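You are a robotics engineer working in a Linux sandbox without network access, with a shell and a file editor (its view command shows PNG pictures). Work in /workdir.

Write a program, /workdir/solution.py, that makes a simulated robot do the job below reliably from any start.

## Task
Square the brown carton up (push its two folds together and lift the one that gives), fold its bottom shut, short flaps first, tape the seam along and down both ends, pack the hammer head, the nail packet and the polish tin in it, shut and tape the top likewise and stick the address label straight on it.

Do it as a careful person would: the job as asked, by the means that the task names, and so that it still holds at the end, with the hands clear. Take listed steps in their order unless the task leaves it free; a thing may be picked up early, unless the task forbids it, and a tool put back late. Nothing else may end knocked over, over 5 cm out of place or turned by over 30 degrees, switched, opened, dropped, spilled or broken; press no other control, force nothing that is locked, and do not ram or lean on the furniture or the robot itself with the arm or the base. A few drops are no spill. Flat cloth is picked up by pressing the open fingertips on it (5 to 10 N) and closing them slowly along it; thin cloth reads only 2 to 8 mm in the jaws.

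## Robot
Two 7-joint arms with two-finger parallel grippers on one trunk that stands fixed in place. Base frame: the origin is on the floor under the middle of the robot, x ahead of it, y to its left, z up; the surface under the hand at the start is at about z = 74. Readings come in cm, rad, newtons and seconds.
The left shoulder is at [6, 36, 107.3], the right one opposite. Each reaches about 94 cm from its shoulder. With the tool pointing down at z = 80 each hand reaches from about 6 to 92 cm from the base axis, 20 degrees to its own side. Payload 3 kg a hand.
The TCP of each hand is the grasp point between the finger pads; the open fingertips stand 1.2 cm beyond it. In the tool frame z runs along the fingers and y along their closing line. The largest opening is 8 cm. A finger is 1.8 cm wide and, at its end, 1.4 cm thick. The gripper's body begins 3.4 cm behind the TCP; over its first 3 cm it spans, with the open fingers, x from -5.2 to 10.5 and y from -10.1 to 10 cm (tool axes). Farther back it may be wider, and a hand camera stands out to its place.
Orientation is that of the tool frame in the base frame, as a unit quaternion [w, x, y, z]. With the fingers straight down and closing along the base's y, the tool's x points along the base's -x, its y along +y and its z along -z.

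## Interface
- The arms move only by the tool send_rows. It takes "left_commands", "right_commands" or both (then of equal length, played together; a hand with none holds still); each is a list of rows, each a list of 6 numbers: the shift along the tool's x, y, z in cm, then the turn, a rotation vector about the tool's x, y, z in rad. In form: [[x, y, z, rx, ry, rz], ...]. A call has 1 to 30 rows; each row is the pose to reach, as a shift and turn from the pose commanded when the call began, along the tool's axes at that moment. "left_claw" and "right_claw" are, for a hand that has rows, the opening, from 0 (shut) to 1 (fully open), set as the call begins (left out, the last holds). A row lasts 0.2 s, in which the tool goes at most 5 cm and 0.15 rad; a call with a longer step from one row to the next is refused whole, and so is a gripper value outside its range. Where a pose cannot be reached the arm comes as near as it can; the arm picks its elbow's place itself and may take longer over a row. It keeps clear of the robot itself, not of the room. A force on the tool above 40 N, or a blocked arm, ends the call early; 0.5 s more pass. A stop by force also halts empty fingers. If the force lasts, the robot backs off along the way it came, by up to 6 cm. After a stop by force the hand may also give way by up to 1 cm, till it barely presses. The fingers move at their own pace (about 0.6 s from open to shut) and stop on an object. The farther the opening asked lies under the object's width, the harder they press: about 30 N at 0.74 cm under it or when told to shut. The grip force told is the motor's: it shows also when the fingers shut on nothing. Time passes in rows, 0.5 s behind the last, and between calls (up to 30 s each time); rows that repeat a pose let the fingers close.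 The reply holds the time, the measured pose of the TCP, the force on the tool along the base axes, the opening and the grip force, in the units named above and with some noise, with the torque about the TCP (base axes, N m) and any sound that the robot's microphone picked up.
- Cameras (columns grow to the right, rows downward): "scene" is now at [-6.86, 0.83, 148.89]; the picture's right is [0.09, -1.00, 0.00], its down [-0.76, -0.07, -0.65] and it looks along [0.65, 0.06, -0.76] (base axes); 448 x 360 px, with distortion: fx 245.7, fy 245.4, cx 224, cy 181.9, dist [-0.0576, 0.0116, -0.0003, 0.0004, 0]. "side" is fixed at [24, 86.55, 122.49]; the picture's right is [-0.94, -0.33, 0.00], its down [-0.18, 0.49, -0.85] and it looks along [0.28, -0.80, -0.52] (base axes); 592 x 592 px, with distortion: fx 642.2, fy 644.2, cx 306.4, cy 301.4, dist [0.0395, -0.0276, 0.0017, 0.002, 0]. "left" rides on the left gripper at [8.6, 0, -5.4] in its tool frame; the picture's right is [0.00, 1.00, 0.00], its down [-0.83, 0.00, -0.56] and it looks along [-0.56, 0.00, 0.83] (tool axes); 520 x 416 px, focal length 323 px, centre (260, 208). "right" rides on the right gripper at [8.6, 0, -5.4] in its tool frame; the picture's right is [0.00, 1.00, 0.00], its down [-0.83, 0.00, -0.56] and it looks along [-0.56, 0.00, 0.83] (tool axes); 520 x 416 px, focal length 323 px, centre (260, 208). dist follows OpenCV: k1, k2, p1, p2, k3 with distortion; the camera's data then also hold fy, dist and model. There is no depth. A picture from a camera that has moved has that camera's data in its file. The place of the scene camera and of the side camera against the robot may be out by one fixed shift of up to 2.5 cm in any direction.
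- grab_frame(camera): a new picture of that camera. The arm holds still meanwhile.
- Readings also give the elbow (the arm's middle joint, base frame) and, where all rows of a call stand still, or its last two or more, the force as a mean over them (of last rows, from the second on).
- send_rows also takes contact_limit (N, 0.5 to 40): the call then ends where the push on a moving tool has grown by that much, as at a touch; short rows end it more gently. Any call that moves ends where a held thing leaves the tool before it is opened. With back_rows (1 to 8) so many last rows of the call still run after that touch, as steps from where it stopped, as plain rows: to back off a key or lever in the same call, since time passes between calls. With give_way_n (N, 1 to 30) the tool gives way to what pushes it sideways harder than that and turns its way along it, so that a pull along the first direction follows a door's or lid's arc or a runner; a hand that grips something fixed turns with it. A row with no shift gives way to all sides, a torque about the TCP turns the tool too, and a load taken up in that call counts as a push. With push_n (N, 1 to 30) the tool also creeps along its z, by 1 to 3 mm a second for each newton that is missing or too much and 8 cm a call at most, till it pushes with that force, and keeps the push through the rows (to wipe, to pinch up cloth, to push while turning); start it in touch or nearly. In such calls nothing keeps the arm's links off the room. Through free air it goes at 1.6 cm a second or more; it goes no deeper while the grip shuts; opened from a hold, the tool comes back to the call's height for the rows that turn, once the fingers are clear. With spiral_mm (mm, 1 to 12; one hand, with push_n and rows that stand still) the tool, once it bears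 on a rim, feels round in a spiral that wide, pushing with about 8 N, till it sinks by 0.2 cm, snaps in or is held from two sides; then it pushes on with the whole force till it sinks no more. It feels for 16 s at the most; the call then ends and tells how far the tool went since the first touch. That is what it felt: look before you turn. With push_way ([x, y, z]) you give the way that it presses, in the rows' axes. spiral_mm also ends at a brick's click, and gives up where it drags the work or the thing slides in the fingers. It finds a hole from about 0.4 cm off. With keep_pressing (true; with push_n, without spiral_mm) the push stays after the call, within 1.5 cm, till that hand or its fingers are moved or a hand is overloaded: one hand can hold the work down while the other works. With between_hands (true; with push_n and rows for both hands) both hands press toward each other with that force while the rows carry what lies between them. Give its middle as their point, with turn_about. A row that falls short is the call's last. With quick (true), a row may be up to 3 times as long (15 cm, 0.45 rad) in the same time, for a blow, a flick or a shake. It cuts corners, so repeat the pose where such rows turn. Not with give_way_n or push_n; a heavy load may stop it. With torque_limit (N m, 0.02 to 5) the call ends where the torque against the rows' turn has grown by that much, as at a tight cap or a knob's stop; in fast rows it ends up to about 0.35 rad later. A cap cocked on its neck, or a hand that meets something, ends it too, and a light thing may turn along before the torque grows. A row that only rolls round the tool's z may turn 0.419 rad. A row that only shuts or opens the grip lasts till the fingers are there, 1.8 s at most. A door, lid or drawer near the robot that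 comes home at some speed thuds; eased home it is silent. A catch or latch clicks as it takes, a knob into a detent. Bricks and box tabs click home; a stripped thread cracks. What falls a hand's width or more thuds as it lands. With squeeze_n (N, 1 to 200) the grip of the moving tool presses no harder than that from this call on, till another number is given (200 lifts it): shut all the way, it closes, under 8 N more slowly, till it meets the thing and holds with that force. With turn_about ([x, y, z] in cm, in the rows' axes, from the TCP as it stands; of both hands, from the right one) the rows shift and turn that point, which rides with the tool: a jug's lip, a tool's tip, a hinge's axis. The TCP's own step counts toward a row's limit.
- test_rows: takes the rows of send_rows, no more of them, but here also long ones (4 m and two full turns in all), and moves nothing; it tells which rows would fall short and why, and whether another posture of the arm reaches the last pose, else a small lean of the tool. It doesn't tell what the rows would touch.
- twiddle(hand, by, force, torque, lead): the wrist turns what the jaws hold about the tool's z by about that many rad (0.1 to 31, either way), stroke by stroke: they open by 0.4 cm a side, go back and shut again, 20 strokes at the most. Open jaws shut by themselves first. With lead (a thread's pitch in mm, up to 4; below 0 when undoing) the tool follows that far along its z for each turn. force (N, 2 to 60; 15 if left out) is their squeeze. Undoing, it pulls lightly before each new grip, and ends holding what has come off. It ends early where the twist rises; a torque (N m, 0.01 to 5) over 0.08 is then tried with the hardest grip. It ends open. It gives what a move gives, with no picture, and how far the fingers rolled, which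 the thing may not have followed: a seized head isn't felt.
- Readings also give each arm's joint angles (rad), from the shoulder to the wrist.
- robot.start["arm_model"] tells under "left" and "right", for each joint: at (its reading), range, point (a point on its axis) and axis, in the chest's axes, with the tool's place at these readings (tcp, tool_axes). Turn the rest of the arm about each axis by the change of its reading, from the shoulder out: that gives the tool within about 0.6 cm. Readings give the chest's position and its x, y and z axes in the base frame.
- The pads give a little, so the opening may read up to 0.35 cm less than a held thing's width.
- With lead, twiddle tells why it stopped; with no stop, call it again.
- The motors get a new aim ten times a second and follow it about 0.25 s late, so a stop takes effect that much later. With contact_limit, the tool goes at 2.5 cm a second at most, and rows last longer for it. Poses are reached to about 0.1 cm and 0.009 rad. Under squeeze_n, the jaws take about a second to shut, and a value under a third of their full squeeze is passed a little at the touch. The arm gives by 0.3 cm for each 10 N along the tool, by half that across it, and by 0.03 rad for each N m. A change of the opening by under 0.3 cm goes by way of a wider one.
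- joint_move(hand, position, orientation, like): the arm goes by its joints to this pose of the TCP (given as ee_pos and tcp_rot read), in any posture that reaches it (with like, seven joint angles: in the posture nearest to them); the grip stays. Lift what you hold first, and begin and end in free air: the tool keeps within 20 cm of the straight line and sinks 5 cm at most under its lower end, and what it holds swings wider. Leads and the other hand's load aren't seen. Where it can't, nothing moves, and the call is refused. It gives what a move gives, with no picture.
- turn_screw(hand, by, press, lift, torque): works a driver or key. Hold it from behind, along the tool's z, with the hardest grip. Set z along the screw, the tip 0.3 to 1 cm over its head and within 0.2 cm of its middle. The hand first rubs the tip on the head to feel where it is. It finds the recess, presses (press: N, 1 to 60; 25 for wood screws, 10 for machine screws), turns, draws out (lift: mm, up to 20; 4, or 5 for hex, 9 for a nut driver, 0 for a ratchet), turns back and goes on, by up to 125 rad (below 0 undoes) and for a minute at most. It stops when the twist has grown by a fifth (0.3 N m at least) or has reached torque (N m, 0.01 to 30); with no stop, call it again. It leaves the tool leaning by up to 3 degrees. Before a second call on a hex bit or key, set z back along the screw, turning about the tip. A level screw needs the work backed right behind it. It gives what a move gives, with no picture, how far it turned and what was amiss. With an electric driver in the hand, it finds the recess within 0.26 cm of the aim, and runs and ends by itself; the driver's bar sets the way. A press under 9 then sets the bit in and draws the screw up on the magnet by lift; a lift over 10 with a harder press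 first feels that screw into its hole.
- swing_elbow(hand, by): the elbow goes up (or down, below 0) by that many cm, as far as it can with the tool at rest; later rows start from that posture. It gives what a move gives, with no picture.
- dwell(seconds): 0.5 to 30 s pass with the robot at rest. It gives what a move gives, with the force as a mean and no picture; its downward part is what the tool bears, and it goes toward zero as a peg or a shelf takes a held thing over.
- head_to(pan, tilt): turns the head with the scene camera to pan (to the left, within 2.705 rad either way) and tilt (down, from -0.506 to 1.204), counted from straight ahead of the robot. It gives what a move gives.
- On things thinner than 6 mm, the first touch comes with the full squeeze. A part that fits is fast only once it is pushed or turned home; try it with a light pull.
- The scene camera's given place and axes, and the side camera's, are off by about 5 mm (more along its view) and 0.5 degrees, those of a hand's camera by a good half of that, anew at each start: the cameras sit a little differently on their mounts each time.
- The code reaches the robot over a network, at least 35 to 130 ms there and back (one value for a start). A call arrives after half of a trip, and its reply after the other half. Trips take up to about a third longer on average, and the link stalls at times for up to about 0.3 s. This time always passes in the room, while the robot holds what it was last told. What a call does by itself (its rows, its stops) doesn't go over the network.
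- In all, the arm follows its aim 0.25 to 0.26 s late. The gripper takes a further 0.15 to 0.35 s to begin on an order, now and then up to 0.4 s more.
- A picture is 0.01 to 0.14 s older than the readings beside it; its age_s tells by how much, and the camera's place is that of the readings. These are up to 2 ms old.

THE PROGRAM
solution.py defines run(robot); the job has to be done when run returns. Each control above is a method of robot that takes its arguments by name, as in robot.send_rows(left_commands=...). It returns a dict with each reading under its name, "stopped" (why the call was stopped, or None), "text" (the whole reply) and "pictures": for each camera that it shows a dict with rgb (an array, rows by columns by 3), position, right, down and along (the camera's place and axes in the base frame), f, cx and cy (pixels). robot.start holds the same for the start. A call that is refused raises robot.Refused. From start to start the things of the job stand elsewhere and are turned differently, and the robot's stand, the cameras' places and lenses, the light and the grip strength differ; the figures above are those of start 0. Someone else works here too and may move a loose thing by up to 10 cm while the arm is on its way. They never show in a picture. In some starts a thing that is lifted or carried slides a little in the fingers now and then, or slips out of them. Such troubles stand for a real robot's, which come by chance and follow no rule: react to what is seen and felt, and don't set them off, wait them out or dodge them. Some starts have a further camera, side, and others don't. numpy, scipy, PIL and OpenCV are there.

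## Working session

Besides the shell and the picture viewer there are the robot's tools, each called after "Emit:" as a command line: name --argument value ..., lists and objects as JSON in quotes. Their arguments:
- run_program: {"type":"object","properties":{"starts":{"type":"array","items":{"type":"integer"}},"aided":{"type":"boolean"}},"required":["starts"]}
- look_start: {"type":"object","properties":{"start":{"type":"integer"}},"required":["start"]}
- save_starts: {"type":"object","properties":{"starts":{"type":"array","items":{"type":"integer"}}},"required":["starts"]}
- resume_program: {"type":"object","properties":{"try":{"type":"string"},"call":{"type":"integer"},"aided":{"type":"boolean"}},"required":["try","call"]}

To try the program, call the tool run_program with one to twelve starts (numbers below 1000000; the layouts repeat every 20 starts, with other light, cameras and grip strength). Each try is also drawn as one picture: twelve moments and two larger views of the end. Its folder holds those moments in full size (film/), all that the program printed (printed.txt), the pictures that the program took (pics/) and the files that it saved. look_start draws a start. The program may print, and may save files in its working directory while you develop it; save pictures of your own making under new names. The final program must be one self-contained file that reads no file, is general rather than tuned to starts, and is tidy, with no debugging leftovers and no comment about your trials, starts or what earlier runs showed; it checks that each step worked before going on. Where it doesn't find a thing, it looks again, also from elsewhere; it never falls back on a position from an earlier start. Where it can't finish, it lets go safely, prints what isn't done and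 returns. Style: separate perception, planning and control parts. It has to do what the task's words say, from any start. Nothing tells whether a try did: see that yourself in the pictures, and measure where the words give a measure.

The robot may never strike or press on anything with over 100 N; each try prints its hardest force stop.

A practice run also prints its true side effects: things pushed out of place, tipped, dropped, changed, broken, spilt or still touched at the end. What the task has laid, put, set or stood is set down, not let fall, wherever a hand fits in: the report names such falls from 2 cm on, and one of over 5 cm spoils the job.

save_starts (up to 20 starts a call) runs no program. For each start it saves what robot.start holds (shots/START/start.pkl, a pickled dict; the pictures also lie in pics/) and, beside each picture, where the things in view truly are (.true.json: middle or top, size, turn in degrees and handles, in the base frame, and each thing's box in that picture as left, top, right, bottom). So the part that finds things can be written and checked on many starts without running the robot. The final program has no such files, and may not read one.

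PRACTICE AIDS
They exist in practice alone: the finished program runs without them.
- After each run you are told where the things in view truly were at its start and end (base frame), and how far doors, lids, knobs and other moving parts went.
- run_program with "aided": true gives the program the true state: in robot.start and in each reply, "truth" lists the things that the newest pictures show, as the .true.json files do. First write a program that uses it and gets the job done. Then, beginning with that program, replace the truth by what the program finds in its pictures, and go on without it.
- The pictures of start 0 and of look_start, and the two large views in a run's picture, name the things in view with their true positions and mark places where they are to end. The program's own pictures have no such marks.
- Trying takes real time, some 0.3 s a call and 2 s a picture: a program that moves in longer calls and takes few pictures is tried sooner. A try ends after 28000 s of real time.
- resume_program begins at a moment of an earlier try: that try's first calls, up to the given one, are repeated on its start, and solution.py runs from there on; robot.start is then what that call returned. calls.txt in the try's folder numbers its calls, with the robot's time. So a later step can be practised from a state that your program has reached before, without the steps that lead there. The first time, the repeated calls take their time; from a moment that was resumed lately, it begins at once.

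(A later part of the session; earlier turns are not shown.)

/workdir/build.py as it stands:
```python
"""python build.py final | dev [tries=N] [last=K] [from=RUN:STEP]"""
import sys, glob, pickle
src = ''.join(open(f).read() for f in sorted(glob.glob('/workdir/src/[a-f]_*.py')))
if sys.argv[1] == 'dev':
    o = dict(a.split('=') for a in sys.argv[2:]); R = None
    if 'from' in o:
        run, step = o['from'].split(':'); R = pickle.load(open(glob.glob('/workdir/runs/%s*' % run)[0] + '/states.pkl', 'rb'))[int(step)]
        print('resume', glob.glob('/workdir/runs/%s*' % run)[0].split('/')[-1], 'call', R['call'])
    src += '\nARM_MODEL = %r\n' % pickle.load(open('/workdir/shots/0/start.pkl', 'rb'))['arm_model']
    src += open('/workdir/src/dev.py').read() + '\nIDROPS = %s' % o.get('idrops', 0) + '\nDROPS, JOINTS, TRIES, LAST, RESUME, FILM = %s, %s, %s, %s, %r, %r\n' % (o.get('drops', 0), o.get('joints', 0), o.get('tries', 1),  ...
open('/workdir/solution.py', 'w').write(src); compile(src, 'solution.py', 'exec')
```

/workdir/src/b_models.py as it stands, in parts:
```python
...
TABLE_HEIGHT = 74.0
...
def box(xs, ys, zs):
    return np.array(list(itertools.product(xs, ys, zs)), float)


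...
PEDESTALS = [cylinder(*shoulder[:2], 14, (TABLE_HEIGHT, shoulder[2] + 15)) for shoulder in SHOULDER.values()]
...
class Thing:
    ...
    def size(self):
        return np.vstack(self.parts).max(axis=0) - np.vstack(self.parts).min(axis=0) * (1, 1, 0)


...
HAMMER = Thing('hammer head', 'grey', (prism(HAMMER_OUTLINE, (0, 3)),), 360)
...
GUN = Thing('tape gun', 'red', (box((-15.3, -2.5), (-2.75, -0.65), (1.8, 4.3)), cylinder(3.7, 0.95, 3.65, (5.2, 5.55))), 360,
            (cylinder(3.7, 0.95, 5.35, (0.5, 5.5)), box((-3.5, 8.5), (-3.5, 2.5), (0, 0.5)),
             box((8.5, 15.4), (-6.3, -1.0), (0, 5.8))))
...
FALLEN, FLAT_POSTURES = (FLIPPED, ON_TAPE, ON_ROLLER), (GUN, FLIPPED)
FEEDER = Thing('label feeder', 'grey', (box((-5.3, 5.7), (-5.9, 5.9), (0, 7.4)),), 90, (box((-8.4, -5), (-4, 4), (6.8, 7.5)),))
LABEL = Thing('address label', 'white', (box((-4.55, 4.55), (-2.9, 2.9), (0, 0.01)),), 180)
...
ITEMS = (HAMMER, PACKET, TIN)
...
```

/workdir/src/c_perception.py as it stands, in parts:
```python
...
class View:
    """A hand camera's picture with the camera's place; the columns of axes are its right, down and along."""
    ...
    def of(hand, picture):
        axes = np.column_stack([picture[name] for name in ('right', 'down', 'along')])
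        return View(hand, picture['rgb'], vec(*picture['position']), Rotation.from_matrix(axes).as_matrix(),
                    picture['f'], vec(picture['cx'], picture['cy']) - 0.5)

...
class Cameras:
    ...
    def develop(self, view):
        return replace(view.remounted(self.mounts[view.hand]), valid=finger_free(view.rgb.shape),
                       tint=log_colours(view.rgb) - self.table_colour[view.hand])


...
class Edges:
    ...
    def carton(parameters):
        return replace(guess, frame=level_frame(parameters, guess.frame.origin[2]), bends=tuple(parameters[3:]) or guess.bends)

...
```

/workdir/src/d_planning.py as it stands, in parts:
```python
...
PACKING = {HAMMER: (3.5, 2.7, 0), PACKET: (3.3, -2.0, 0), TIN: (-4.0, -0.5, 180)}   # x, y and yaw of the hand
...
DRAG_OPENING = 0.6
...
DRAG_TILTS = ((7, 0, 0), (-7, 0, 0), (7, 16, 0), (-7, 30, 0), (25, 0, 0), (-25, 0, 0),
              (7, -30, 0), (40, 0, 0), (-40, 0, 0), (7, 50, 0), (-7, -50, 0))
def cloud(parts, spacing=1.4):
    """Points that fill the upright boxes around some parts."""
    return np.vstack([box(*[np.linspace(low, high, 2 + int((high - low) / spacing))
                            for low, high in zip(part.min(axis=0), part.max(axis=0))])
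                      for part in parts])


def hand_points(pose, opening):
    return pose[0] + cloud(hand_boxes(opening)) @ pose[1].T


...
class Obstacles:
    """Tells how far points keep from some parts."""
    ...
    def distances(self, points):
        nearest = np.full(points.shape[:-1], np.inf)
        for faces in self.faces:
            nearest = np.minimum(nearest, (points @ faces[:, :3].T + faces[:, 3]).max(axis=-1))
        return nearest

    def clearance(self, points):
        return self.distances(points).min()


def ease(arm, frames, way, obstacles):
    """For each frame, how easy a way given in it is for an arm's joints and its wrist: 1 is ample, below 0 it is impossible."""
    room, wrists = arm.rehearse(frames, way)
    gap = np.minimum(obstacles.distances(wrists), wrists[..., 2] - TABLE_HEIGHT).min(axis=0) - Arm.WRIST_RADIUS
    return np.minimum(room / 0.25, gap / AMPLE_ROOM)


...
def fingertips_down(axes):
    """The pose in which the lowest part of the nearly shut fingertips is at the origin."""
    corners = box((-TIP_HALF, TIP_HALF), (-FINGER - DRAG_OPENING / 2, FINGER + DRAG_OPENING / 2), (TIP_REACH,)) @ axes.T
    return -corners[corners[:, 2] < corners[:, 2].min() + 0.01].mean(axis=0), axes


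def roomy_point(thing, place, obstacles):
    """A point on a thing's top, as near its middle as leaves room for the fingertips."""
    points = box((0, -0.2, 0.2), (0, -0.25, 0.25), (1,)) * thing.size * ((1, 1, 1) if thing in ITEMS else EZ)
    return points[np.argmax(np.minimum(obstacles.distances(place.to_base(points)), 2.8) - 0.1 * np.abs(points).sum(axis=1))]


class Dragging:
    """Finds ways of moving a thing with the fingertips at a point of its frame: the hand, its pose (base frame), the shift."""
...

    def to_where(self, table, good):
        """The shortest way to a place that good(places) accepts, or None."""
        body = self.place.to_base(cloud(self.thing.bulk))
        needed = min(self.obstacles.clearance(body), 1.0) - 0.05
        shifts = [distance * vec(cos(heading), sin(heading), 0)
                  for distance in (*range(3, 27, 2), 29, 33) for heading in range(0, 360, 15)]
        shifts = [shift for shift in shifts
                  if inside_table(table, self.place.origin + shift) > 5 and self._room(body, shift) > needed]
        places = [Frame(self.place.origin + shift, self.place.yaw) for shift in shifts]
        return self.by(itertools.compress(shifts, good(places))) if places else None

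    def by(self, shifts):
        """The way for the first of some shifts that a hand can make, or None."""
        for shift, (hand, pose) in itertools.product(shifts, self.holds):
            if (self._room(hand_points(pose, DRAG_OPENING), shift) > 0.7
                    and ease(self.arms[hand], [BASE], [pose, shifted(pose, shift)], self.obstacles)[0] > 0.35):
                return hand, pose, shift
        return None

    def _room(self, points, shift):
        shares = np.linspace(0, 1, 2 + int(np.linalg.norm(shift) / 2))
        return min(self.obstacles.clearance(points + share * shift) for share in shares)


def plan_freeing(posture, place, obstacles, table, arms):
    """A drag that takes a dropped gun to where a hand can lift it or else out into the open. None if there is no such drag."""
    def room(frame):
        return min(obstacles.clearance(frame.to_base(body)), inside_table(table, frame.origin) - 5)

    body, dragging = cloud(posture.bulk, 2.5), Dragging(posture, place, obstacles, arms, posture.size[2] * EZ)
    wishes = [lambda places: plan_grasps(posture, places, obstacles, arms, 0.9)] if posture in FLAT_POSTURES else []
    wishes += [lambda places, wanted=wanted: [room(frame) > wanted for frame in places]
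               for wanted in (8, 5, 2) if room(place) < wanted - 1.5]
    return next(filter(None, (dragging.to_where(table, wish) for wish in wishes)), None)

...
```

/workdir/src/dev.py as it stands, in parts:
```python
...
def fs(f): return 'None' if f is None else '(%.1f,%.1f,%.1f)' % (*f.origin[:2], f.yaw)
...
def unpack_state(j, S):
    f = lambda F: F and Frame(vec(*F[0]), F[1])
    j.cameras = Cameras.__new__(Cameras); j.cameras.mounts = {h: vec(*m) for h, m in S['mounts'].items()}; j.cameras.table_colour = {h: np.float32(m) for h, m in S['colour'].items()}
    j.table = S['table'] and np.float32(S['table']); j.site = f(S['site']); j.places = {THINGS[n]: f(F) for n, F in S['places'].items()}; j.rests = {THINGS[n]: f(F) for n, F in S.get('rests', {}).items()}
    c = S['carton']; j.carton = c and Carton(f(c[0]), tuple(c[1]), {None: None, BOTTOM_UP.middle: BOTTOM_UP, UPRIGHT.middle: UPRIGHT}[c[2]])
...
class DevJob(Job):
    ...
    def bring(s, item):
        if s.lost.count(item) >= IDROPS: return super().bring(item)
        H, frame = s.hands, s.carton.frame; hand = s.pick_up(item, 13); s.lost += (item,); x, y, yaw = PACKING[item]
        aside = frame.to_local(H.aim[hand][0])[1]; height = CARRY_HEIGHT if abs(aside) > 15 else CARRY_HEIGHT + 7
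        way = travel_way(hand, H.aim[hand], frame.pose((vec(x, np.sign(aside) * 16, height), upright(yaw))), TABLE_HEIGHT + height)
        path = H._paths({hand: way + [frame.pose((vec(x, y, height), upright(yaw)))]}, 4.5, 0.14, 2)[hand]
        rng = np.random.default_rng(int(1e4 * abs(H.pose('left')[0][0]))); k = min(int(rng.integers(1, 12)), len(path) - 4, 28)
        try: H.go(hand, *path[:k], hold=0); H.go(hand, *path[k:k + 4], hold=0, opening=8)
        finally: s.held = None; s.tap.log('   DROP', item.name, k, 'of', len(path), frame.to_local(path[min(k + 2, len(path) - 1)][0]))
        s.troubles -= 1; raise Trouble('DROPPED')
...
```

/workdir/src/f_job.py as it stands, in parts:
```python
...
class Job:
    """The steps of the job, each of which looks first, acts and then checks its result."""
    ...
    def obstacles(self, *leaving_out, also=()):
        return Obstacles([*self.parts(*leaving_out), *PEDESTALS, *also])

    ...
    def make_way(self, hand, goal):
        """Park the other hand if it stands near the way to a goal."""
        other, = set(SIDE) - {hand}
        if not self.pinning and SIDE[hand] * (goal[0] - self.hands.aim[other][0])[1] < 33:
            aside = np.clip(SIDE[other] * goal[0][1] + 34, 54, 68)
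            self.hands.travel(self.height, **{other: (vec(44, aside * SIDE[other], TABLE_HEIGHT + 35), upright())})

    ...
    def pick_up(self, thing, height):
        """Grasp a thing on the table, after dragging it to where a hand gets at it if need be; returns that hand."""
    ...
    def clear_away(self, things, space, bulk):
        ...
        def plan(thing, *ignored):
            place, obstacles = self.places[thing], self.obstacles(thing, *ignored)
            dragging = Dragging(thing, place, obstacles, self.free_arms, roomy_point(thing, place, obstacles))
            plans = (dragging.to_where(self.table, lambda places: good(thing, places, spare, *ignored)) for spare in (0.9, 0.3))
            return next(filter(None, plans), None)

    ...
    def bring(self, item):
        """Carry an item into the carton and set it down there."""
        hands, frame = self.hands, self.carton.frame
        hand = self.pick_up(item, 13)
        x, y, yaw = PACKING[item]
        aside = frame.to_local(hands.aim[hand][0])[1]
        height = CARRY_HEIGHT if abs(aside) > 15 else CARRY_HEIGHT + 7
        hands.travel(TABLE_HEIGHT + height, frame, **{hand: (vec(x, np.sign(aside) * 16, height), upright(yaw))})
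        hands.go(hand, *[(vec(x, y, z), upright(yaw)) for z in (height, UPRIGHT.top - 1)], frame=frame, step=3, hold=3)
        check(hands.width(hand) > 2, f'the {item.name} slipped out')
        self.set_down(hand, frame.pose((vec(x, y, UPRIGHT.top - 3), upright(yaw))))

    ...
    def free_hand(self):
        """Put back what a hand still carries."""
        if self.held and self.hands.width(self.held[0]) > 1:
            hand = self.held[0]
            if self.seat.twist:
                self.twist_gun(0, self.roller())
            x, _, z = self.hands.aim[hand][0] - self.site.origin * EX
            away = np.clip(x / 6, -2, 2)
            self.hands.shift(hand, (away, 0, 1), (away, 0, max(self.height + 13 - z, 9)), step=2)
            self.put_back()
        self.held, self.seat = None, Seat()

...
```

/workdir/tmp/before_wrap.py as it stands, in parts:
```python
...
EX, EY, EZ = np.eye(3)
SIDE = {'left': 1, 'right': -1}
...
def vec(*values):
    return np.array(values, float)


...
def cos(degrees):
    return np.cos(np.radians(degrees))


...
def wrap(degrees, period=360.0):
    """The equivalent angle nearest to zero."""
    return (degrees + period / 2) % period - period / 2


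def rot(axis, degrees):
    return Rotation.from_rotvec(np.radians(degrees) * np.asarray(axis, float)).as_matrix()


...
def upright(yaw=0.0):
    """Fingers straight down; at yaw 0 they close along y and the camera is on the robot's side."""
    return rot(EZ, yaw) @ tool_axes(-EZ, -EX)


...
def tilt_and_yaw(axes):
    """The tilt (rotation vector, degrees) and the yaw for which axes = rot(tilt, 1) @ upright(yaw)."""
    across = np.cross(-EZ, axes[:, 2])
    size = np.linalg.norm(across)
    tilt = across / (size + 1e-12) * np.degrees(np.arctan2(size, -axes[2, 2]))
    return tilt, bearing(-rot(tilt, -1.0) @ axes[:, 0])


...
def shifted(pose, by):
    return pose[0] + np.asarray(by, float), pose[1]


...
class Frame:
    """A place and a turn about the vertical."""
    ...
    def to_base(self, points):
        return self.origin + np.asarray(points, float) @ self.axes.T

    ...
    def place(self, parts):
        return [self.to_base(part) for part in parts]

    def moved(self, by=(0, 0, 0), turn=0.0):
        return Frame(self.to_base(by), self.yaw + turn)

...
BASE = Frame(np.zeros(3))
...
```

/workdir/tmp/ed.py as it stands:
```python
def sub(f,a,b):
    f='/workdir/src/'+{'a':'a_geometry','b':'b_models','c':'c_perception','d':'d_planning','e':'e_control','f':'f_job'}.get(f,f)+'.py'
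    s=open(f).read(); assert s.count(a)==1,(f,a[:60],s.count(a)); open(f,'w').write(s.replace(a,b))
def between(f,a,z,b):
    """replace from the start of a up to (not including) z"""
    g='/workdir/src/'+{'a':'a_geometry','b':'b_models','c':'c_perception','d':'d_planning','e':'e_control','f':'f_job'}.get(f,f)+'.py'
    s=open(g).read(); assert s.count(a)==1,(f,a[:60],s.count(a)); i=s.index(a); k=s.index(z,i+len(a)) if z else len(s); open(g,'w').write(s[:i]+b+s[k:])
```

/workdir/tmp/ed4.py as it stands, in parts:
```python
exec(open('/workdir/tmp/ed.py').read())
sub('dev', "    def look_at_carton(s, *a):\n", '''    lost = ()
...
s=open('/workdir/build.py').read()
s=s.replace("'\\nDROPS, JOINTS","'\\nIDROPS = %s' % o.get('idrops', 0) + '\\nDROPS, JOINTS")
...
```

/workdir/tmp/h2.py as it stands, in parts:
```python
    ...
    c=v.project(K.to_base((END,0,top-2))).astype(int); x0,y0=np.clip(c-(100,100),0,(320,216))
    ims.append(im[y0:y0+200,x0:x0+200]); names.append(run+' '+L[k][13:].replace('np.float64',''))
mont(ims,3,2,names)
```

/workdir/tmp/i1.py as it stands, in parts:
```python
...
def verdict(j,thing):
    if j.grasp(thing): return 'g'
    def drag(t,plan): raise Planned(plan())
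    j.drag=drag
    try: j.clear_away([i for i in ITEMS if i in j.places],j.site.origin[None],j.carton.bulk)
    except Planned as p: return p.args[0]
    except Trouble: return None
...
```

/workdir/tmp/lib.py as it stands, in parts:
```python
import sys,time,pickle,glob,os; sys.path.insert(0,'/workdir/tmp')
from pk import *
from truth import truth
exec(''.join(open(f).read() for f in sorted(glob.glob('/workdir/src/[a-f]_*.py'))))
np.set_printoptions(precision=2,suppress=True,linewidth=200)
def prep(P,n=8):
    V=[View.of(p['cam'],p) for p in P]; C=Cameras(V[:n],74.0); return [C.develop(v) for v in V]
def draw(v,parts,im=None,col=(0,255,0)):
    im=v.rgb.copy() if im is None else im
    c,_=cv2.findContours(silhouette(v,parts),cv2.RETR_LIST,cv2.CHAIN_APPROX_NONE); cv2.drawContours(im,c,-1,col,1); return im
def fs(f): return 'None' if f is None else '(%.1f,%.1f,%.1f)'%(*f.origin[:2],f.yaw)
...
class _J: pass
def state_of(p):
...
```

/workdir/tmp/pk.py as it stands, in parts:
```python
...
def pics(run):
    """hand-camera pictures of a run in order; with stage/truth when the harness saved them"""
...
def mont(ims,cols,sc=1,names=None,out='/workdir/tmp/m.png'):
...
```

```bash
cd /workdir && python build.py final && for s in 210 211 214 215 218; do echo "== $s"; grep -n -A40 "DROP polish" runs/078_start$s/log.txt | grep -v picture | cut -c1-170 | sed -n '1,1p;8,32p' | grep -E "DROP|found|TROUBLE|LIM|short" ; done; echo; grep -A48 "DROP polish" runs/078_start210/log.txt | cut -c1-210 | tail -32
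```

```text
== 210
380:   DROP polish tin 10 of 33 [ -3.9 -36.4  15. ]
392-   found polish tin (54.7,-28.2,0.3) [([54.6, -29.1, 76.6], 170.0, 85)]
395-   found polish tin (55.2,-29.1,1.2) [([54.6, -29.1, 76.6], 170.0, 85)]
405-   TROUBLE an arm fell short ['<lambda>', 'pack', 'bring', 'bring', 'go', 'move', 'move']
410-   TROUBLE an arm fell short ['<lambda>', 'recover', 'let_go', 'free_hand', 'shift', 'go', 'move', 'move']
415-   TROUBLE an arm fell short ['<lambda>', 'recover', 'let_go', 'free_hand', 'shift', 'go', 'move', 'move']
== 211
361:   DROP polish tin 3 of 36 [ -6.2 -44.9  15. ]
374-   found polish tin (48.9,-42.7,3.4) [([48.8, -42.7, 75.6], -63.0, 0)]
377-   found polish tin (49.0,-42.7,1.9) [([48.8, -42.7, 75.6], -63.0, 0)]
387-   TROUBLE an arm fell short ['<lambda>', 'pack', 'bring', 'bring', 'go', 'move', 'move']
392-   TROUBLE an arm fell short ['<lambda>', 'recover', 'let_go', 'free_hand', 'shift', 'go', 'move', 'move']
397-   TROUBLE an arm fell short ['<lambda>', 'recover', 'let_go', 'free_hand', 'shift', 'go', 'move', 'move']
== 214
368:   DROP polish tin 8 of 27 [-12.3 -32.5  15. ]
381-   found polish tin (45.6,-42.1,5.5) [([45.5, -42.1, 75.6], -162.0, 0)]
384-   found polish tin (45.6,-42.1,0.9) [([45.5, -42.1, 75.6], -162.0, 0)]
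394-   TROUBLE an arm fell short ['<lambda>', 'pack', 'bring', 'bring', 'go', 'move', 'move']
399-   TROUBLE an arm fell short ['<lambda>', 'recover', 'let_go', 'free_hand', 'shift', 'go', 'move', 'move']
404-   TROUBLE an arm fell short ['<lambda>', 'recover', 'let_go', 'free_hand', 'shift', 'go', 'move', 'move']
== 215
365:   DROP polish tin 5 of 33 [ -5.9 -43.3  15. ]
378-   found polish tin (49.2,-38.6,0.1) [([49.1, -38.6, 75.6], -124.0, 0)]
381-   found polish tin (49.1,-38.5,3.4) [([49.1, -38.6, 75.6], -124.0, 0)]
391-   TROUBLE an arm fell short ['<lambda>', 'pack', 'bring', 'bring', 'go', 'move', 'move']
396-   TROUBLE an arm fell short ['<lambda>', 'recover', 'let_go', 'free_hand', 'shift', 'go', 'move', 'move']
401-   TROUBLE an arm fell short ['<lambda>', 'recover', 'let_go', 'free_hand', 'shift', 'go', 'move', 'move']
== 218
313:   DROP polish tin 5 of 42 [-13.6 -41.8  15. ]
325-   found polish tin (50.1,-29.4,-0.1) [([49.9, -29.4, 75.6], -25.0, 0)]
328-   found polish tin (50.1,-29.4,4.0) [([49.9, -29.4, 75.6], -25.0, 0)]
340-   TROUBLE an arm fell short ['<lambda>', 'pack', 'bring', 'bring', 'go', 'move', 'move']
345-   TROUBLE an arm fell short ['<lambda>', 'recover', 'let_go', 'free_hand', 'shift', 'go', 'move', 'move']

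319 s11 picture right
   found polish tin (55.2,-29.1,1.2) [([54.6, -29.1, 76.6], 170.0, 85)]
320 s11 send   R[-8.2 -39.7  7.3] F[0.6 -0.5 0.1] T0.02 w7.97  
321 s11 send c  R[-8. -39.8  2.8] F[0.4 0.3 0.4] T0.05 w7.97  
322 s11 send   R[-8. -39.8  2.8] F[0.3 -0.2 0. ] T0.02 w3.18  
      near: hands 1.8 fixed 26.3
323 s11 send   R[-3.9 -16.1 14.9] F[-0.2 -0.6 -0.9] T0.01 w3.18  
      near: hands -1.3 fixed 18.6
324 s11 send   R[-3.9 -8.9 14.9] F[-0.5 -0.6 -1.2] T0.05 w3.18  ['right hand out of reach, approached as far as the arm can: row 3 (row 3: the arm would meet the other arm; short by 0.6 cm and 0.0 rad)']
      near: hands 0.3 fixed 18.6
325 s11 send   R[-4. -6.1 12.9] F[0.1 0.1 -0.5] T0.03 w3.18  ['right hand out of reach, approached as far as the arm can: row 2 (row 2: the arm would meet the other arm; short by 1.8 cm and 0.0 rad)']
   TROUBLE an arm fell short ['<lambda>', 'pack', 'bring', 'bring', 'go', 'move', 'move']
      near: hands -2.6 fixed 19.1
326 s11 send   R[-4.6 -5.9 14.5] F[-0.6 -0.6 -1.2] T0.04 w3.18  ['right hand out of reach, approached as far as the arm can: row 2 (row 2: the arm would meet the other arm; short by 1.1 cm and 0.0 rad)']
      near: hands -2.3 fixed 19.1
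327 s11 send   R[-4.6 -5.9 14.5] F[-0.4 0.4 -0.1] T0.03 w3.18  ['right hand out of reach, approached as far as the arm can: row 1 (row 1: the arm would meet the other arm; short by 1.9 cm and 0.0 rad)']
   TROUBLE an arm fell short ['<lambda>', 'recover', 'let_go', 'free_hand', 'shift', 'go', 'move', 'move']
      near: hands -2.5 fixed 19.8
328 s11 send   R[-4.6 -5.9 14.5] F[-0.3 -0.1 -0.9] T0.03 w3.18  ['right hand out of reach, approached as far as the arm can: row 1 (row 1: the arm would meet the other arm; short by 1.2 cm and 0.0 rad)']
      near: hands -2.3 fixed 19.2
329 s11 send   R[-4.6 -5.9 14.5] F[0.1 0.1 -1.3] T0.03 w3.18  ['right hand out of reach, approached as far as the arm can: row 1 (row 1: the arm would meet the other arm; short by 2.0 cm and 0.0 rad)']
   TROUBLE an arm fell short ['<lambda>', 'recover', 'let_go', 'free_hand', 'shift', 'go', 'move', 'move']
      near: hands -2.5 fixed 19.8
330 s11 send   R[-4.6 -5.9 14.5] F[-0.2 0. -1.4] T0.04 w3.18  ['right hand out of reach, approached as far as the arm can: row 1 (row 1: the arm would meet the other arm; short by 1.2 cm and 0.0 rad)']
      near: hands -2.3 fixed 19.2
331 s11 send   R[-4.6 -5.9 14.5] F[0. -0.8 -0.1] T0.02 w3.18  ['right hand out of reach, approached as far as the arm can: row 1 (row 1: the arm would meet the other arm; short by 2.0 cm and 0.0 rad)']
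   TROUBLE an arm fell short ['<lambda>', 'recover', 'let_go', 'free_hand', 'shift', 'go', 'move', 'move']
      near: hands -2.5 fixed 19.8
332 s11 send   R[-4.6 -5.9 14.5] F[-0.1 0.3 0.4] T0.04 w3.18  ['right hand out of reach, approached as far as the arm can: row 1 (row 1: the arm would meet the other arm; short by 1.3 cm and 0.0 rad)']
      near: hands -2.3 fixed 19.2
333 s11 send   R[-4.6 -5.9 14.5] F[0.2 -0.4 -1.4] T0.01 w3.18  ['right hand out of reach, approached as far as the arm can: row 1 (row 1: the arm would meet the other arm; short by 2.0 cm and 0.0 rad)']
   TROUBLE an arm fell short ['<lambda>', 'recover', 'let_go', 'free_hand', 'shift', 'go', 'move', 'move']
```

```bash
cd /workdir && grep -A60 "DROP hammer" runs/078_start219/log.txt | grep -v picture | cut -c1-190 | head -40; for s in 210 211 212 213 214 215 216 217 218; do echo "== $s"; awk '/DROP /{print; f=1} f&&/found/{print; f=0}' runs/078_start$s/log.txt | cut -c1-130; done
```

```text
   DROP hammer head 9 of 20 [ 2.4 20.4 15. ]
   TROUBLE DROPPED ['<lambda>', 'pack', 'bring']
215 s9 send   L[2.6 18.9 19.1] F[-0. -0.3 -0.7] T0.01 w8.02 R[ 6.9 -17.5 36.7] F[0.8 0.5 -0.7] T0.02 w7.99  
216 s9 send   L[-3.4 15.7 32.8] F[-0.2 0.6 0.1] T0.02 w8.02 R[ 6.7 -16.9 32.8] F[-0.3 -0.1 0. ] T0.04 w7.99  
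   carton (46.7,9.0,7.8) [-100.  -95.    0.] true (46.9,9.1,10.0) bbf=90 btf=-95 bw=93 fbf=90 ftf=-95 lbf=94 ltf=0 lw=87 rbf=96 rtf=-0 rw=87
219 s9 send   R[-11. -62.1 35.2] F[-0.2 0.5 -0.7] T0.02 w7.99  
220 s9 send   L[4. -0.1 25.8] F[0.1 0.1 -0.4] T0.05 w8.02  
222 s9 send   L[-0.8 33.6 15.6] F[0.1 -0.  0.2] T0.03 w8.02  
   found hammer head None [([47.6, 37.6, 75.5], 62.0, 0)]
224 s9 send   L[2.5 22.9 36.7] F[-0.1 0.7 0.3] T0.03 w8.02 R[-4.4 -28.8 36.7] F[-0.7 0.4 0.2] T0.01 w7.99  
227 s9 send   L[9.8 18.1 37.7] F[-0.6 -0.1 -0.1] T0.04 w8.02 R[ 3.6 -25.7 37.9] F[-0.6 0.2 -0.1] T0.03 w7.99  
230 s9 send   L[5. 19.3 37.1] F[0.8 0.3 -0.6] T0.04 w8.02 R[-1.2 -25.8 36.9] F[-0.2 0.5 -0.2] T0.03 w7.99  
233 s9 send   L[19.6 15.1 38. ] F[1.2 0. -0.1] T0.04 w8.02 R[14. -25.8 38.2] F[1.4 -0.5 -0.4] T0.05 w7.99  
   found hammer head (47.8,36.7,-124.2) [([47.6, 37.6, 75.5], 62.0, 0)]
   TROUBLE there is no free place for the hammer head ['<lambda>', 'pack', 'bring', 'bring', 'pick_up', 'approach', 'plan', 'clear_away', 'check']
236 s9 send   L[19.3 14.5 42.2] F[0.7 0.2 0.2] T0.05 w8.02 R[14. -25.  42.2] F[0.5 0. -0.5] T0.04 w7.99  
237 s9 send   L[-3.2 15.9 32.9] F[-1.1 -0.1 0.1] T0.04 w8.02 R[ 6.9 -16.9 32.7] F[-0.5 0.6 0.1] T0.05 w7.99  
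   carton (46.7,9.0,7.7) [-100.  -94.    0.] true (46.9,9.1,10.0) bbf=90 btf=-95 bw=93 fbf=90 ftf=-95 lbf=91 ltf=0 lw=87 rbf=94 rtf=-0 rw=87
240 s9 send   R[-11.1 -62.1 34.9] F[-0.9 -0.1 -0.6] T0.03 w7.99  
241 s9 send   L[3.9 -0. 25.6] F[-0.5 0.1 1.2] T0.03 w8.02  
   TROUBLE there is no free place for the hammer head ['<lambda>', 'pack', 'bring', 'bring', 'pick_up', 'approach', 'plan', 'clear_away', 'check']
243 s9 send   L[4.9 0. 29.6] F[-0. -0.1 -0.7] T0.03 w8.02 R[-11.1 -62.2 39. ] F[0.5 0.4 0.2] T0.05 w7.99  
244 s9 send   L[-3.3 16. 32.7] F[0.3 -0.1 0. ] T0.02 w8.02 R[ 6.7 -16.9 32.6] F[0.8 -0.7 0.1] T0.02 w7.99  
   carton (46.7,9.0,7.8) [-100.  -94.    0.] true (46.9,9.1,10.0) bbf=90 btf=-95 bw=93 fbf=90 ftf=-95 lbf=91 ltf=0 lw=87 rbf=94 rtf=-0 rw=87
247 s9 send   R[-11.2 -62.  34.9] F[0.2 0.4 -0.6] T0.04 w7.99  
248 s9 send   L[4. -0. 25.7] F[0.5 -0.4 -0.2] T0.04 w8.02  
   TROUBLE there is no free place for the hammer head ['<lambda>', 'pack', 'bring', 'bring', 'pick_up', 'approach', 'plan', 'clear_away', 'check']
250 s9 send   L[5. -0. 29.5] F[-0.2 -0.3 -0.3] T0.04 w8.02 R[-11.2 -62.  39.1] F[-0.  1.3 -0.4] T0.02 w7.99  
251 s9 send   L[-3.2 16. 32.8] F[-0.3 0.9 0.6] T0.04 w8.02 R[ 6.6 -16.8 33. ] F[-1. -1.4 0. ] T0.02 w7.99  
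   carton (46.7,9.0,7.7) [-100.  -94.    0.] true (46.9,9.1,10.0) bbf=90 btf=-95 bw=93 fbf=90 ftf=-95 lbf=91 ltf=0 lw=87 rbf=94 rtf=-0 rw=87
254 s9 send   R[-11.2 -62.2 35. ] F[-0.2 0.1 0.2] T0.04 w7.99  
255 s9 send   L[4. -0. 25.6] F[-0.2 -0.2 0.3] T0.03 w8.02  
   TROUBLE there is no free place for the hammer head ['<lambda>', 'pack', 'bring', 'bring', 'pick_up', 'approach', 'plan', 'clear_away', 'check']
257 s9 send   L[5.  0. 29.6] F[-0.1 0.5 -0.1] T0.05 w8.02 R[-11.2 -62.1 39. ] F[0.1 -0.1 -0.3] T0.02 w7.99  
258 s9 send   L[-3.3 15.9 32.8] F[-0.8 -0.7 0.1] T0.04 w8.02 R[ 6.7 -16.8 32.7] F[-0.5 0.4 0. ] T0.04 w7.99  
   carton (46.7,9.0,7.8) [-100.  -94.   -1.] true (46.9,9.1,10.0) bbf=90 btf=-95 bw=93 fbf=90 ftf=-95 lbf=91 ltf=0 lw=87 rbf=94 rtf=-0 rw=87
261 s9 send   R[-11.2 -62.1 35. ] F[0.1 0.3 0.1] T0.05 w7.99  
262 s9 send   L[4. -0.1 25.7] F[-0. -0.2 0.6] T0.03 w8.02  
== 210
   DROP hammer head 7 of 14 [ 3.5 11.6 15. ]
   found hammer head None [([62.1, 27.9, 75.5], -176.0, 0)]
   DROP nail packet 7 of 15 [ 3.3 11.5 15. ]
   found nail packet None [([62.8, 28.6, 75.4], -179.0, 0)]
   DROP polish tin 10 of 33 [ -3.9 -36.4  15. ]
   found polish tin (54.7,-28.2,0.3) [([54.6, -29.1, 76.6], 170.0, 85)]
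== 211
   DROP hammer head 9 of 20 [-0.2 18.6 15. ]
   found hammer head (47.0,25.4,-144.6) [([46.4, 25.2, 75.5], -146.0, 0)]
   DROP nail packet 5 of 18 [ 0.2 27.3 15. ]
   found nail packet (47.8,37.4,38.9) [([47.7, 37.4, 75.4], 39.0, 0)]
   DROP polish tin 3 of 36 [ -6.2 -44.9  15. ]
   found polish tin (48.9,-42.7,3.4) [([48.8, -42.7, 75.6], -63.0, 0)]
== 212
   DROP hammer head 7 of 29 [-6.3 26.6 15. ]
   found hammer head (34.3,34.0,-59.0) [([34.2, 34.0, 75.5], -61.0, 0)]
   DROP nail packet 3 of 21 [ 2.5 30.4 15. ]
   found nail packet (42.5,41.7,107.4) [([42.4, 41.7, 75.4], -72.0, 0)]
   DROP polish tin 7 of 18 [ -6.6 -24.   15. ]
   found polish tin None [([43.6, -30.6, 75.6], 154.0, 180)]
== 213
   DROP hammer head 4 of 23 [ 4. 38. 15.]
   found hammer head (33.9,47.6,122.8) [([34.2, 47.8, 75.5], 125.0, 90)]
   DROP nail packet 1 of 15 [14.6 33.4 15. ]
   found nail packet (51.5,49.3,25.1) [([51.5, 49.3, 75.4], -155.0, 0)]
   DROP polish tin 1 of 15 [-21.3 -23.5  15. ]
   found polish tin (27.3,-21.8,2.2) [([27.2, -21.8, 75.6], -164.0, 0)]
== 214
   DROP hammer head 2 of 20 [-10.   21.9  15. ]
   found hammer head (34.7,30.6,-98.8) [([34.7, 30.7, 75.5], -99.0, 0)]
   DROP nail packet 7 of 18 [ 1.6 20.1 15. ]
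   found nail packet (47.6,32.5,166.5) [([47.5, 32.6, 75.4], -14.0, 0)]
   DROP polish tin 8 of 27 [-12.3 -32.5  15. ]
   found polish tin (45.6,-42.1,5.5) [([45.5, -42.1, 75.6], -162.0, 0)]
== 215
   DROP hammer head 9 of 41 [-6.5 19.9 15. ]
   found hammer head (38.3,27.2,-149.9) [([38.2, 27.2, 75.5], -149.0, 0)]
   DROP nail packet 1 of 18 [-3.3 42.6 15. ]
   found nail packet (37.8,53.3,8.4) [([37.7, 53.3, 75.4], -172.0, 0)]
   DROP polish tin 5 of 33 [ -5.9 -43.3  15. ]
   found polish tin (49.2,-38.6,0.1) [([49.1, -38.6, 75.6], -124.0, 0)]
== 216
   DROP hammer head 5 of 14 [ 1.8 17.8 15. ]
   found hammer head (43.5,31.0,-175.0) [([42.3, 31.4, 75.5], -172.0, 0)]
   DROP nail packet 8 of 21 [ 6.1 22.7 15. ]
   found nail packet (47.4,38.9,162.4) [([47.3, 39.0, 75.4], -17.0, 0)]
   DROP polish tin 10 of 18 [ -4.  -12.1  15. ]
   found polish tin None [([47.5, -4.7, 75.6], 83.0, 0)]
== 217
   DROP hammer head 1 of 26 [ 1.5 23.9 15. ]
   found hammer head (43.0,36.9,62.6) [([43.2, 37.1, 75.5], 63.0, 0)]
   DROP nail packet 10 of 18 [ 3.3 11.5 15. ]
   found nail packet None [([46.6, 30.1, 75.4], 17.0, 0)]
   DROP polish tin 5 of 21 [-12.2 -34.9  15. ]
   found polish tin (46.0,-28.3,-3.1) [([46.1, -28.6, 75.6], -149.0, 0)]
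== 218
   DROP hammer head 11 of 26 [ 5.5 23.8 15. ]
   found hammer head (51.0,41.5,-68.6) [([51.3, 42.8, 75.5], -62.0, 0)]
   DROP nail packet 1 of 15 [-0.5 32.2 15. ]
   found nail packet (41.6,49.4,169.1) [([41.5, 49.4, 75.4], -11.0, 0)]
   DROP polish tin 5 of 42 [-13.6 -41.8  15. ]
   found polish tin (50.1,-29.4,-0.1) [([49.9, -29.4, 75.6], -25.0, 0)]
```

```bash
cd /workdir && cat > tmp/i3.py <<'EOF'
exec(open('/workdir/tmp/i1.py').read().split("if __name__")[0])
def job_at(run,call):
    P=[p for p in pics(run) if p.get('call')==call]; j=Job(R); unpack_state(j,P[0]['state']); return j
if __name__=='__main__':
    P=[p for p in pics('078_start219') if 220<=p.get('call',0)<=240 and p['cam']=='left']; j=job_at('078_start219',P[-1]['call'])
    print({t.name:fs(f) for t,f in j.places.items()},{t.name:fs(f) for t,f in j.rests.items()})
    V=[j.cameras.develop(View.of('left',p)) for p in P]
    mont([draw(v,j.places[HAMMER].place(HAMMER.parts),draw(v,j.places[FEEDER].place(FEEDER.bulk),col=(255,0,0))) for v in V[1:7]],3,0.8)
    ob=j.obstacles(HAMMER); pl=j.places[HAMMER]; print('point',roomy_point(HAMMER,pl,ob), ob.clearance(pl.to_base(cloud(HAMMER.bulk))))
    for x in (-3.5,-1.9,0,1.9,3.5):
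        t=time.time(); d=Dragging(HAMMER,pl,ob,j.arms,vec(x,0,3)); print(x,len(d.holds),sum(ob.clearance(hand_points(h[1],0.6))>0.7 for h in d.holds),round(time.time()-t,1))
EOF
python tmp/i3.py
```

```text
{'leaflet': '(66.3,1.7,0.0)', 'label feeder': '(55.0,33.0,-0.1)', 'tape gun': '(47.1,-26.7,9.9)', 'polish tin': '(40.7,-46.0,4.0)', 'nail packet': '(30.2,27.7,95.2)', 'hammer head': '(47.8,36.7,-124.2)'} {'hammer head': '(41.2,42.1,-83.2)'}
point [1.9 0.  3. ] -0.423550238418386
-3.5 84 0 1.4
-1.9 84 0 1.1
0 98 0 1.1
1.9 95 0 1.1
3.5 97 0 1.1
```

View /workdir/tmp/m.png

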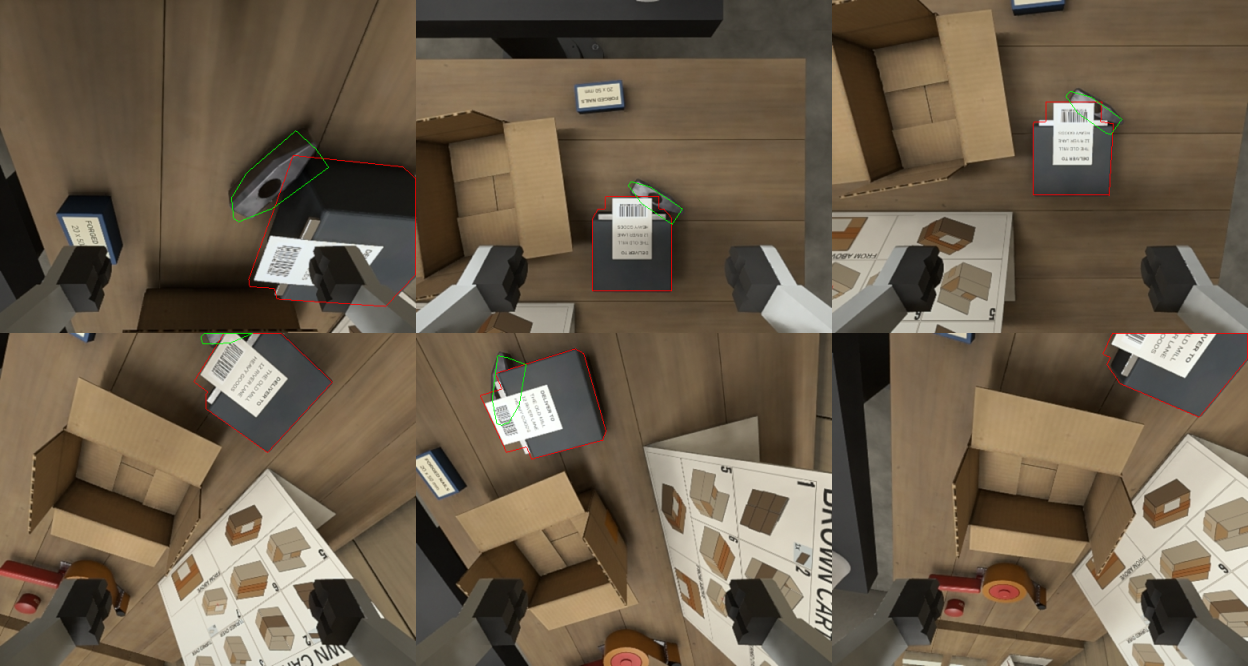

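```bash
cd /workdir && cat > tmp/i4.py <<'EOF'
exec(open('/workdir/tmp/i3.py').read().split("if __name__=='__main__':\n    P=")[0])
P=[p for p in pics('078_start219') if 220<=p.get('call',0)<=240 and p['cam']=='left']; j=job_at('078_start219',P[-1]['call'])
ob=j.obstacles(HAMMER); pl=j.places[HAMMER]
O={t.name[:9]:Obstacles(f.place(t.bulk)) for t,f in j.places.items() if t is not HAMMER}; O['carton']=Obstacles(j.carton.bulk); O['ped']=Obstacles(PEDESTALS)
for x in (-3.5,1.9,3.5):
    rows=[]
    for tilt in DRAG_TILTS:
        pose=fingertips_down(rot(tilt,1.0)@upright()); F=[pl.moved((x,0,3),t) for t in range(0,360,15)]
        E={h:ease(j.arms[h],F,[shifted(pose,14*EZ),pose],ob) for h in SIDE}
        for k,f in enumerate(F):
            pts=hand_points(f.pose(pose),0.6); c={n:o.clearance(pts) for n,o in O.items()}; n=min(c,key=c.get)
            rows.append((round(c[n],2),n,tilt,round(wrap(f.yaw)),round(E['left'][k],2),round(E['right'][k],2),round(pts[:,2].min()-74,1)))
    print(x); [print('  ',r) for r in sorted(rows,reverse=True)[:9]]
EOF
python tmp/i4.py | sed 's/np.float64//g'
```

```text
-3.5
   ((-0.01), 'label fee', (7, 50, 0), 86, (2.88), (-4.0), (3.0))
   ((-0.01), 'label fee', (-7, -50, 0), -94, (2.88), (-4.0), (-1.2))
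   ((-0.19), 'label fee', (7, 0, 0), 116, (0.73), (-4.0), (3.0))
   ((-0.19), 'label fee', (7, 0, 0), -79, (1.61), (-4.0), (3.0))
   ((-0.19), 'label fee', (-7, 0, 0), 101, (1.34), (-4.0), (3.0))
   ((-0.19), 'label fee', (-7, 0, 0), -64, (1.86), (-4.0), (3.0))
   ((-0.23), 'label fee', (40, 0, 0), 131, (0.74), (-4.0), (1.1))
   ((-0.23), 'label fee', (25, 0, 0), -64, (1.14), (-4.0), (3.0))
   ((-0.23), 'label fee', (25, 0, 0), -79, (0.9), (-4.0), (3.0))
1.9
   ((0.75), 'label fee', (7, 50, 0), 176, (-3.46), (0.32), (3.0))
   ((0.75), 'label fee', (-7, -50, 0), -4, (-3.46), (0.32), (-1.2))
   ((0.58), 'label fee', (7, 50, 0), 161, (-3.11), (-4.0), (3.0))
   ((0.58), 'label fee', (-7, -50, 0), -19, (-1.28), (-4.0), (-1.2))
   ((0.5), 'label fee', (7, 50, 0), -169, (-3.25), (1.43), (3.0))
   ((0.5), 'label fee', (-7, -50, 0), 11, (-3.25), (1.09), (-1.2))
   ((0.49), 'label fee', (7, 50, 0), 146, (-6.66), (-4.0), (3.0))
   ((0.49), 'label fee', (-7, -50, 0), -34, (-0.06), (-4.0), (-1.2))
   ((0.32), 'label fee', (7, 50, 0), 131, (0.9), (-4.0), (3.0))
3.5
   ((0.85), 'label fee', (7, 50, 0), 161, (-2.69), (-4.0), (3.0))
   ((0.85), 'label fee', (7, 50, 0), 146, (-5.96), (-4.0), (3.0))
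   ((0.85), 'label fee', (-7, -50, 0), -19, (-1.54), (-4.0), (-1.2))
   ((0.85), 'label fee', (-7, -50, 0), -34, (-0.15), (-4.0), (-1.2))
   ((0.57), 'carton', (7, 50, 0), 176, (-3.42), (0.93), (3.0))
   ((0.55), 'label fee', (7, -30, 0), -4, (-0.72), (1.08), (2.9))
   ((0.55), 'label fee', (-7, 30, 0), 176, (-0.72), (1.08), (3.0))
   ((0.39), 'label fee', (7, 50, 0), 131, (0.75), (-4.0), (3.0))
   ((0.39), 'label fee', (-7, -50, 0), -49, (0.75), (-4.0), (-1.2))
```

```bash
cd /workdir && cat > tmp/ed5.py <<'EOF'
exec(open('/workdir/tmp/ed.py').read())
between('d', "def roomy_point(", "    def to_where(self", '''def top_points(thing, place, obstacles):
    """Points on a thing's top, first those near its middle that leave room for the fingertips."""
    points = box((0, -0.33, 0.33), (0, -0.25, 0.25), (1,)) * thing.size if thing in ITEMS else thing.size[None] * EZ
    room = np.minimum(obstacles.distances(place.to_base(points)), 2.8)
    return points[np.argsort(0.1 * np.abs(points).sum(axis=1) - room)]


class Dragging:
    """Finds ways of moving a thing with the fingertips at points of its frame: the hand, its pose (base frame), the shift."""

    def __init__(self, thing, place, obstacles, arms, *points):
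        self.thing, self.place, self.obstacles, self.arms, self.holds = thing, place, obstacles, arms, []
        for point in points:
            if len(self.holds) < 12:
                self.holds += [hold[1:] for hold in sorted(self._holds_at(point), key=lambda hold: hold[0])]

''')
between('d', "    def by(self, shifts):", "    def _room(self", '''    def by(self, shifts):
        """The way for the first of some shifts that a hand can make, or None."""
        for shift, (hand, pose, room) in itertools.product(shifts, self.holds):
            if (self._room(hand_points(pose, DRAG_OPENING), shift) > room - 0.05
                    and ease(self.arms[hand], [BASE], [pose, shifted(pose, shift)], self.obstacles)[0] > 0.35):
                return hand, pose, shift
        return None

    def _holds_at(self, point):
        """The ways of putting the fingertips at a point, each as its awkwardness, the hand, its pose and its room."""
        frames = [self.place.moved(point, turn) for turn in range(0, 360, 30)]
        itself = Obstacles(self.place.place(self.thing.bulk))
        for hand, tilt in itertools.product(self.arms, DRAG_TILTS):
            pose = fingertips_down(rot(tilt, 1.0) @ upright())
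            for frame, easy in zip(frames, ease(self.arms[hand], frames, [shifted(pose, 14 * EZ), pose], self.obstacles)):
                points = hand_points(frame.pose(pose), DRAG_OPENING)
                needed = np.interp(np.linalg.norm(points - frame.origin, axis=1), (3, 6), (-0.3, 1.0))
                room = min(self.obstacles.clearance(points), points[:, 2].min() - TABLE_HEIGHT, 0.75)
                if easy > 0.35 and room > 0.35 and np.all(itself.distances(points) > needed):
                    facing = (self.thing is GUN) * 2 * cos(frame.yaw - self.place.yaw)
                    yield np.linalg.norm(tilt) / 30 - min(easy, 2) - 10 * room + facing, hand, frame.pose(pose), room

''')
sub('f', "roomy_point(thing, place, obstacles))", "*top_points(thing, place, obstacles))")
sub('b', "(box((-8.4, -5), (-4, 4), (6.8, 7.5)),))", "(box((-8.4, -5), (-3.2, 3.2), (6.8, 7.5)),))")
sub('f', "        hand = self.pick_up(item, 13)\n        x, y, yaw = PACKING[item]\n", "        hand = self.pick_up(item, 13)\n        self.make_way(hand, (frame.origin,))\n        x, y, yaw = PACKING[item]\n")
sub('f', "            hand = self.held[0]\n            if self.seat.twist:", "            hand = self.held[0]\n            self.make_way(hand, self.hands.aim[hand])\n            if self.seat.twist:")
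sub('dev', "s.lost += (item,); x, y", "s.make_way(hand, (frame.origin,)); s.lost += (item,); x, y")
EOF
python tmp/ed5.py; python tmp/i1.py; cat > tmp/i5.py <<'EOF'
exec(open('/workdir/tmp/i3.py').read().split("if __name__=='__main__':\n    P=")[0])
P=[p for p in pics('078_start219') if 220<=p.get('call',0)<=240 and p['cam']=='left']; j=job_at('078_start219',P[-1]['call'])
for pl in (j.places[HAMMER],Frame(vec(47.6,37.6,74),62)):
    j.places[HAMMER]=pl; t=time.time(); r=verdict(j,HAMMER); print(r and (r[0],r[1][0],tilt_and_yaw(r[1][1]),r[2]),time.time()-t)
EOF
python tmp/i5.py
```

```text
{'leaflet': '(81.4,16.8,-0.2)', 'label feeder': '(70.1,48.1,-0.1)', 'tape gun': '(62.5,-11.6,10.0)', 'nail packet': '(54.9,52.4,142.0)', 'hammer head': '(72.5,40.3,-1.8)'}
('left', array([76.19, 40.34, 78.81]), (array([ 21.26, -13.16,   0.  ]), np.float64(-31.76274061274976)), array([  3.88, -14.49,   0.  ])) 13.852795362472534
('left', array([45.6 , 36.87, 78.63]), (array([-48.07, -15.45,   0.  ]), np.float64(115.7854828713874)), array([ 3.36, 12.56,  0.  ])) 32.09803295135498
('left', array([45.43, 37.51, 78.63]), (array([-46.11, -20.56,   0.  ]), np.float64(122.0)), array([ 2.85, 10.63,  0.  ])) 22.83105230331421
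```

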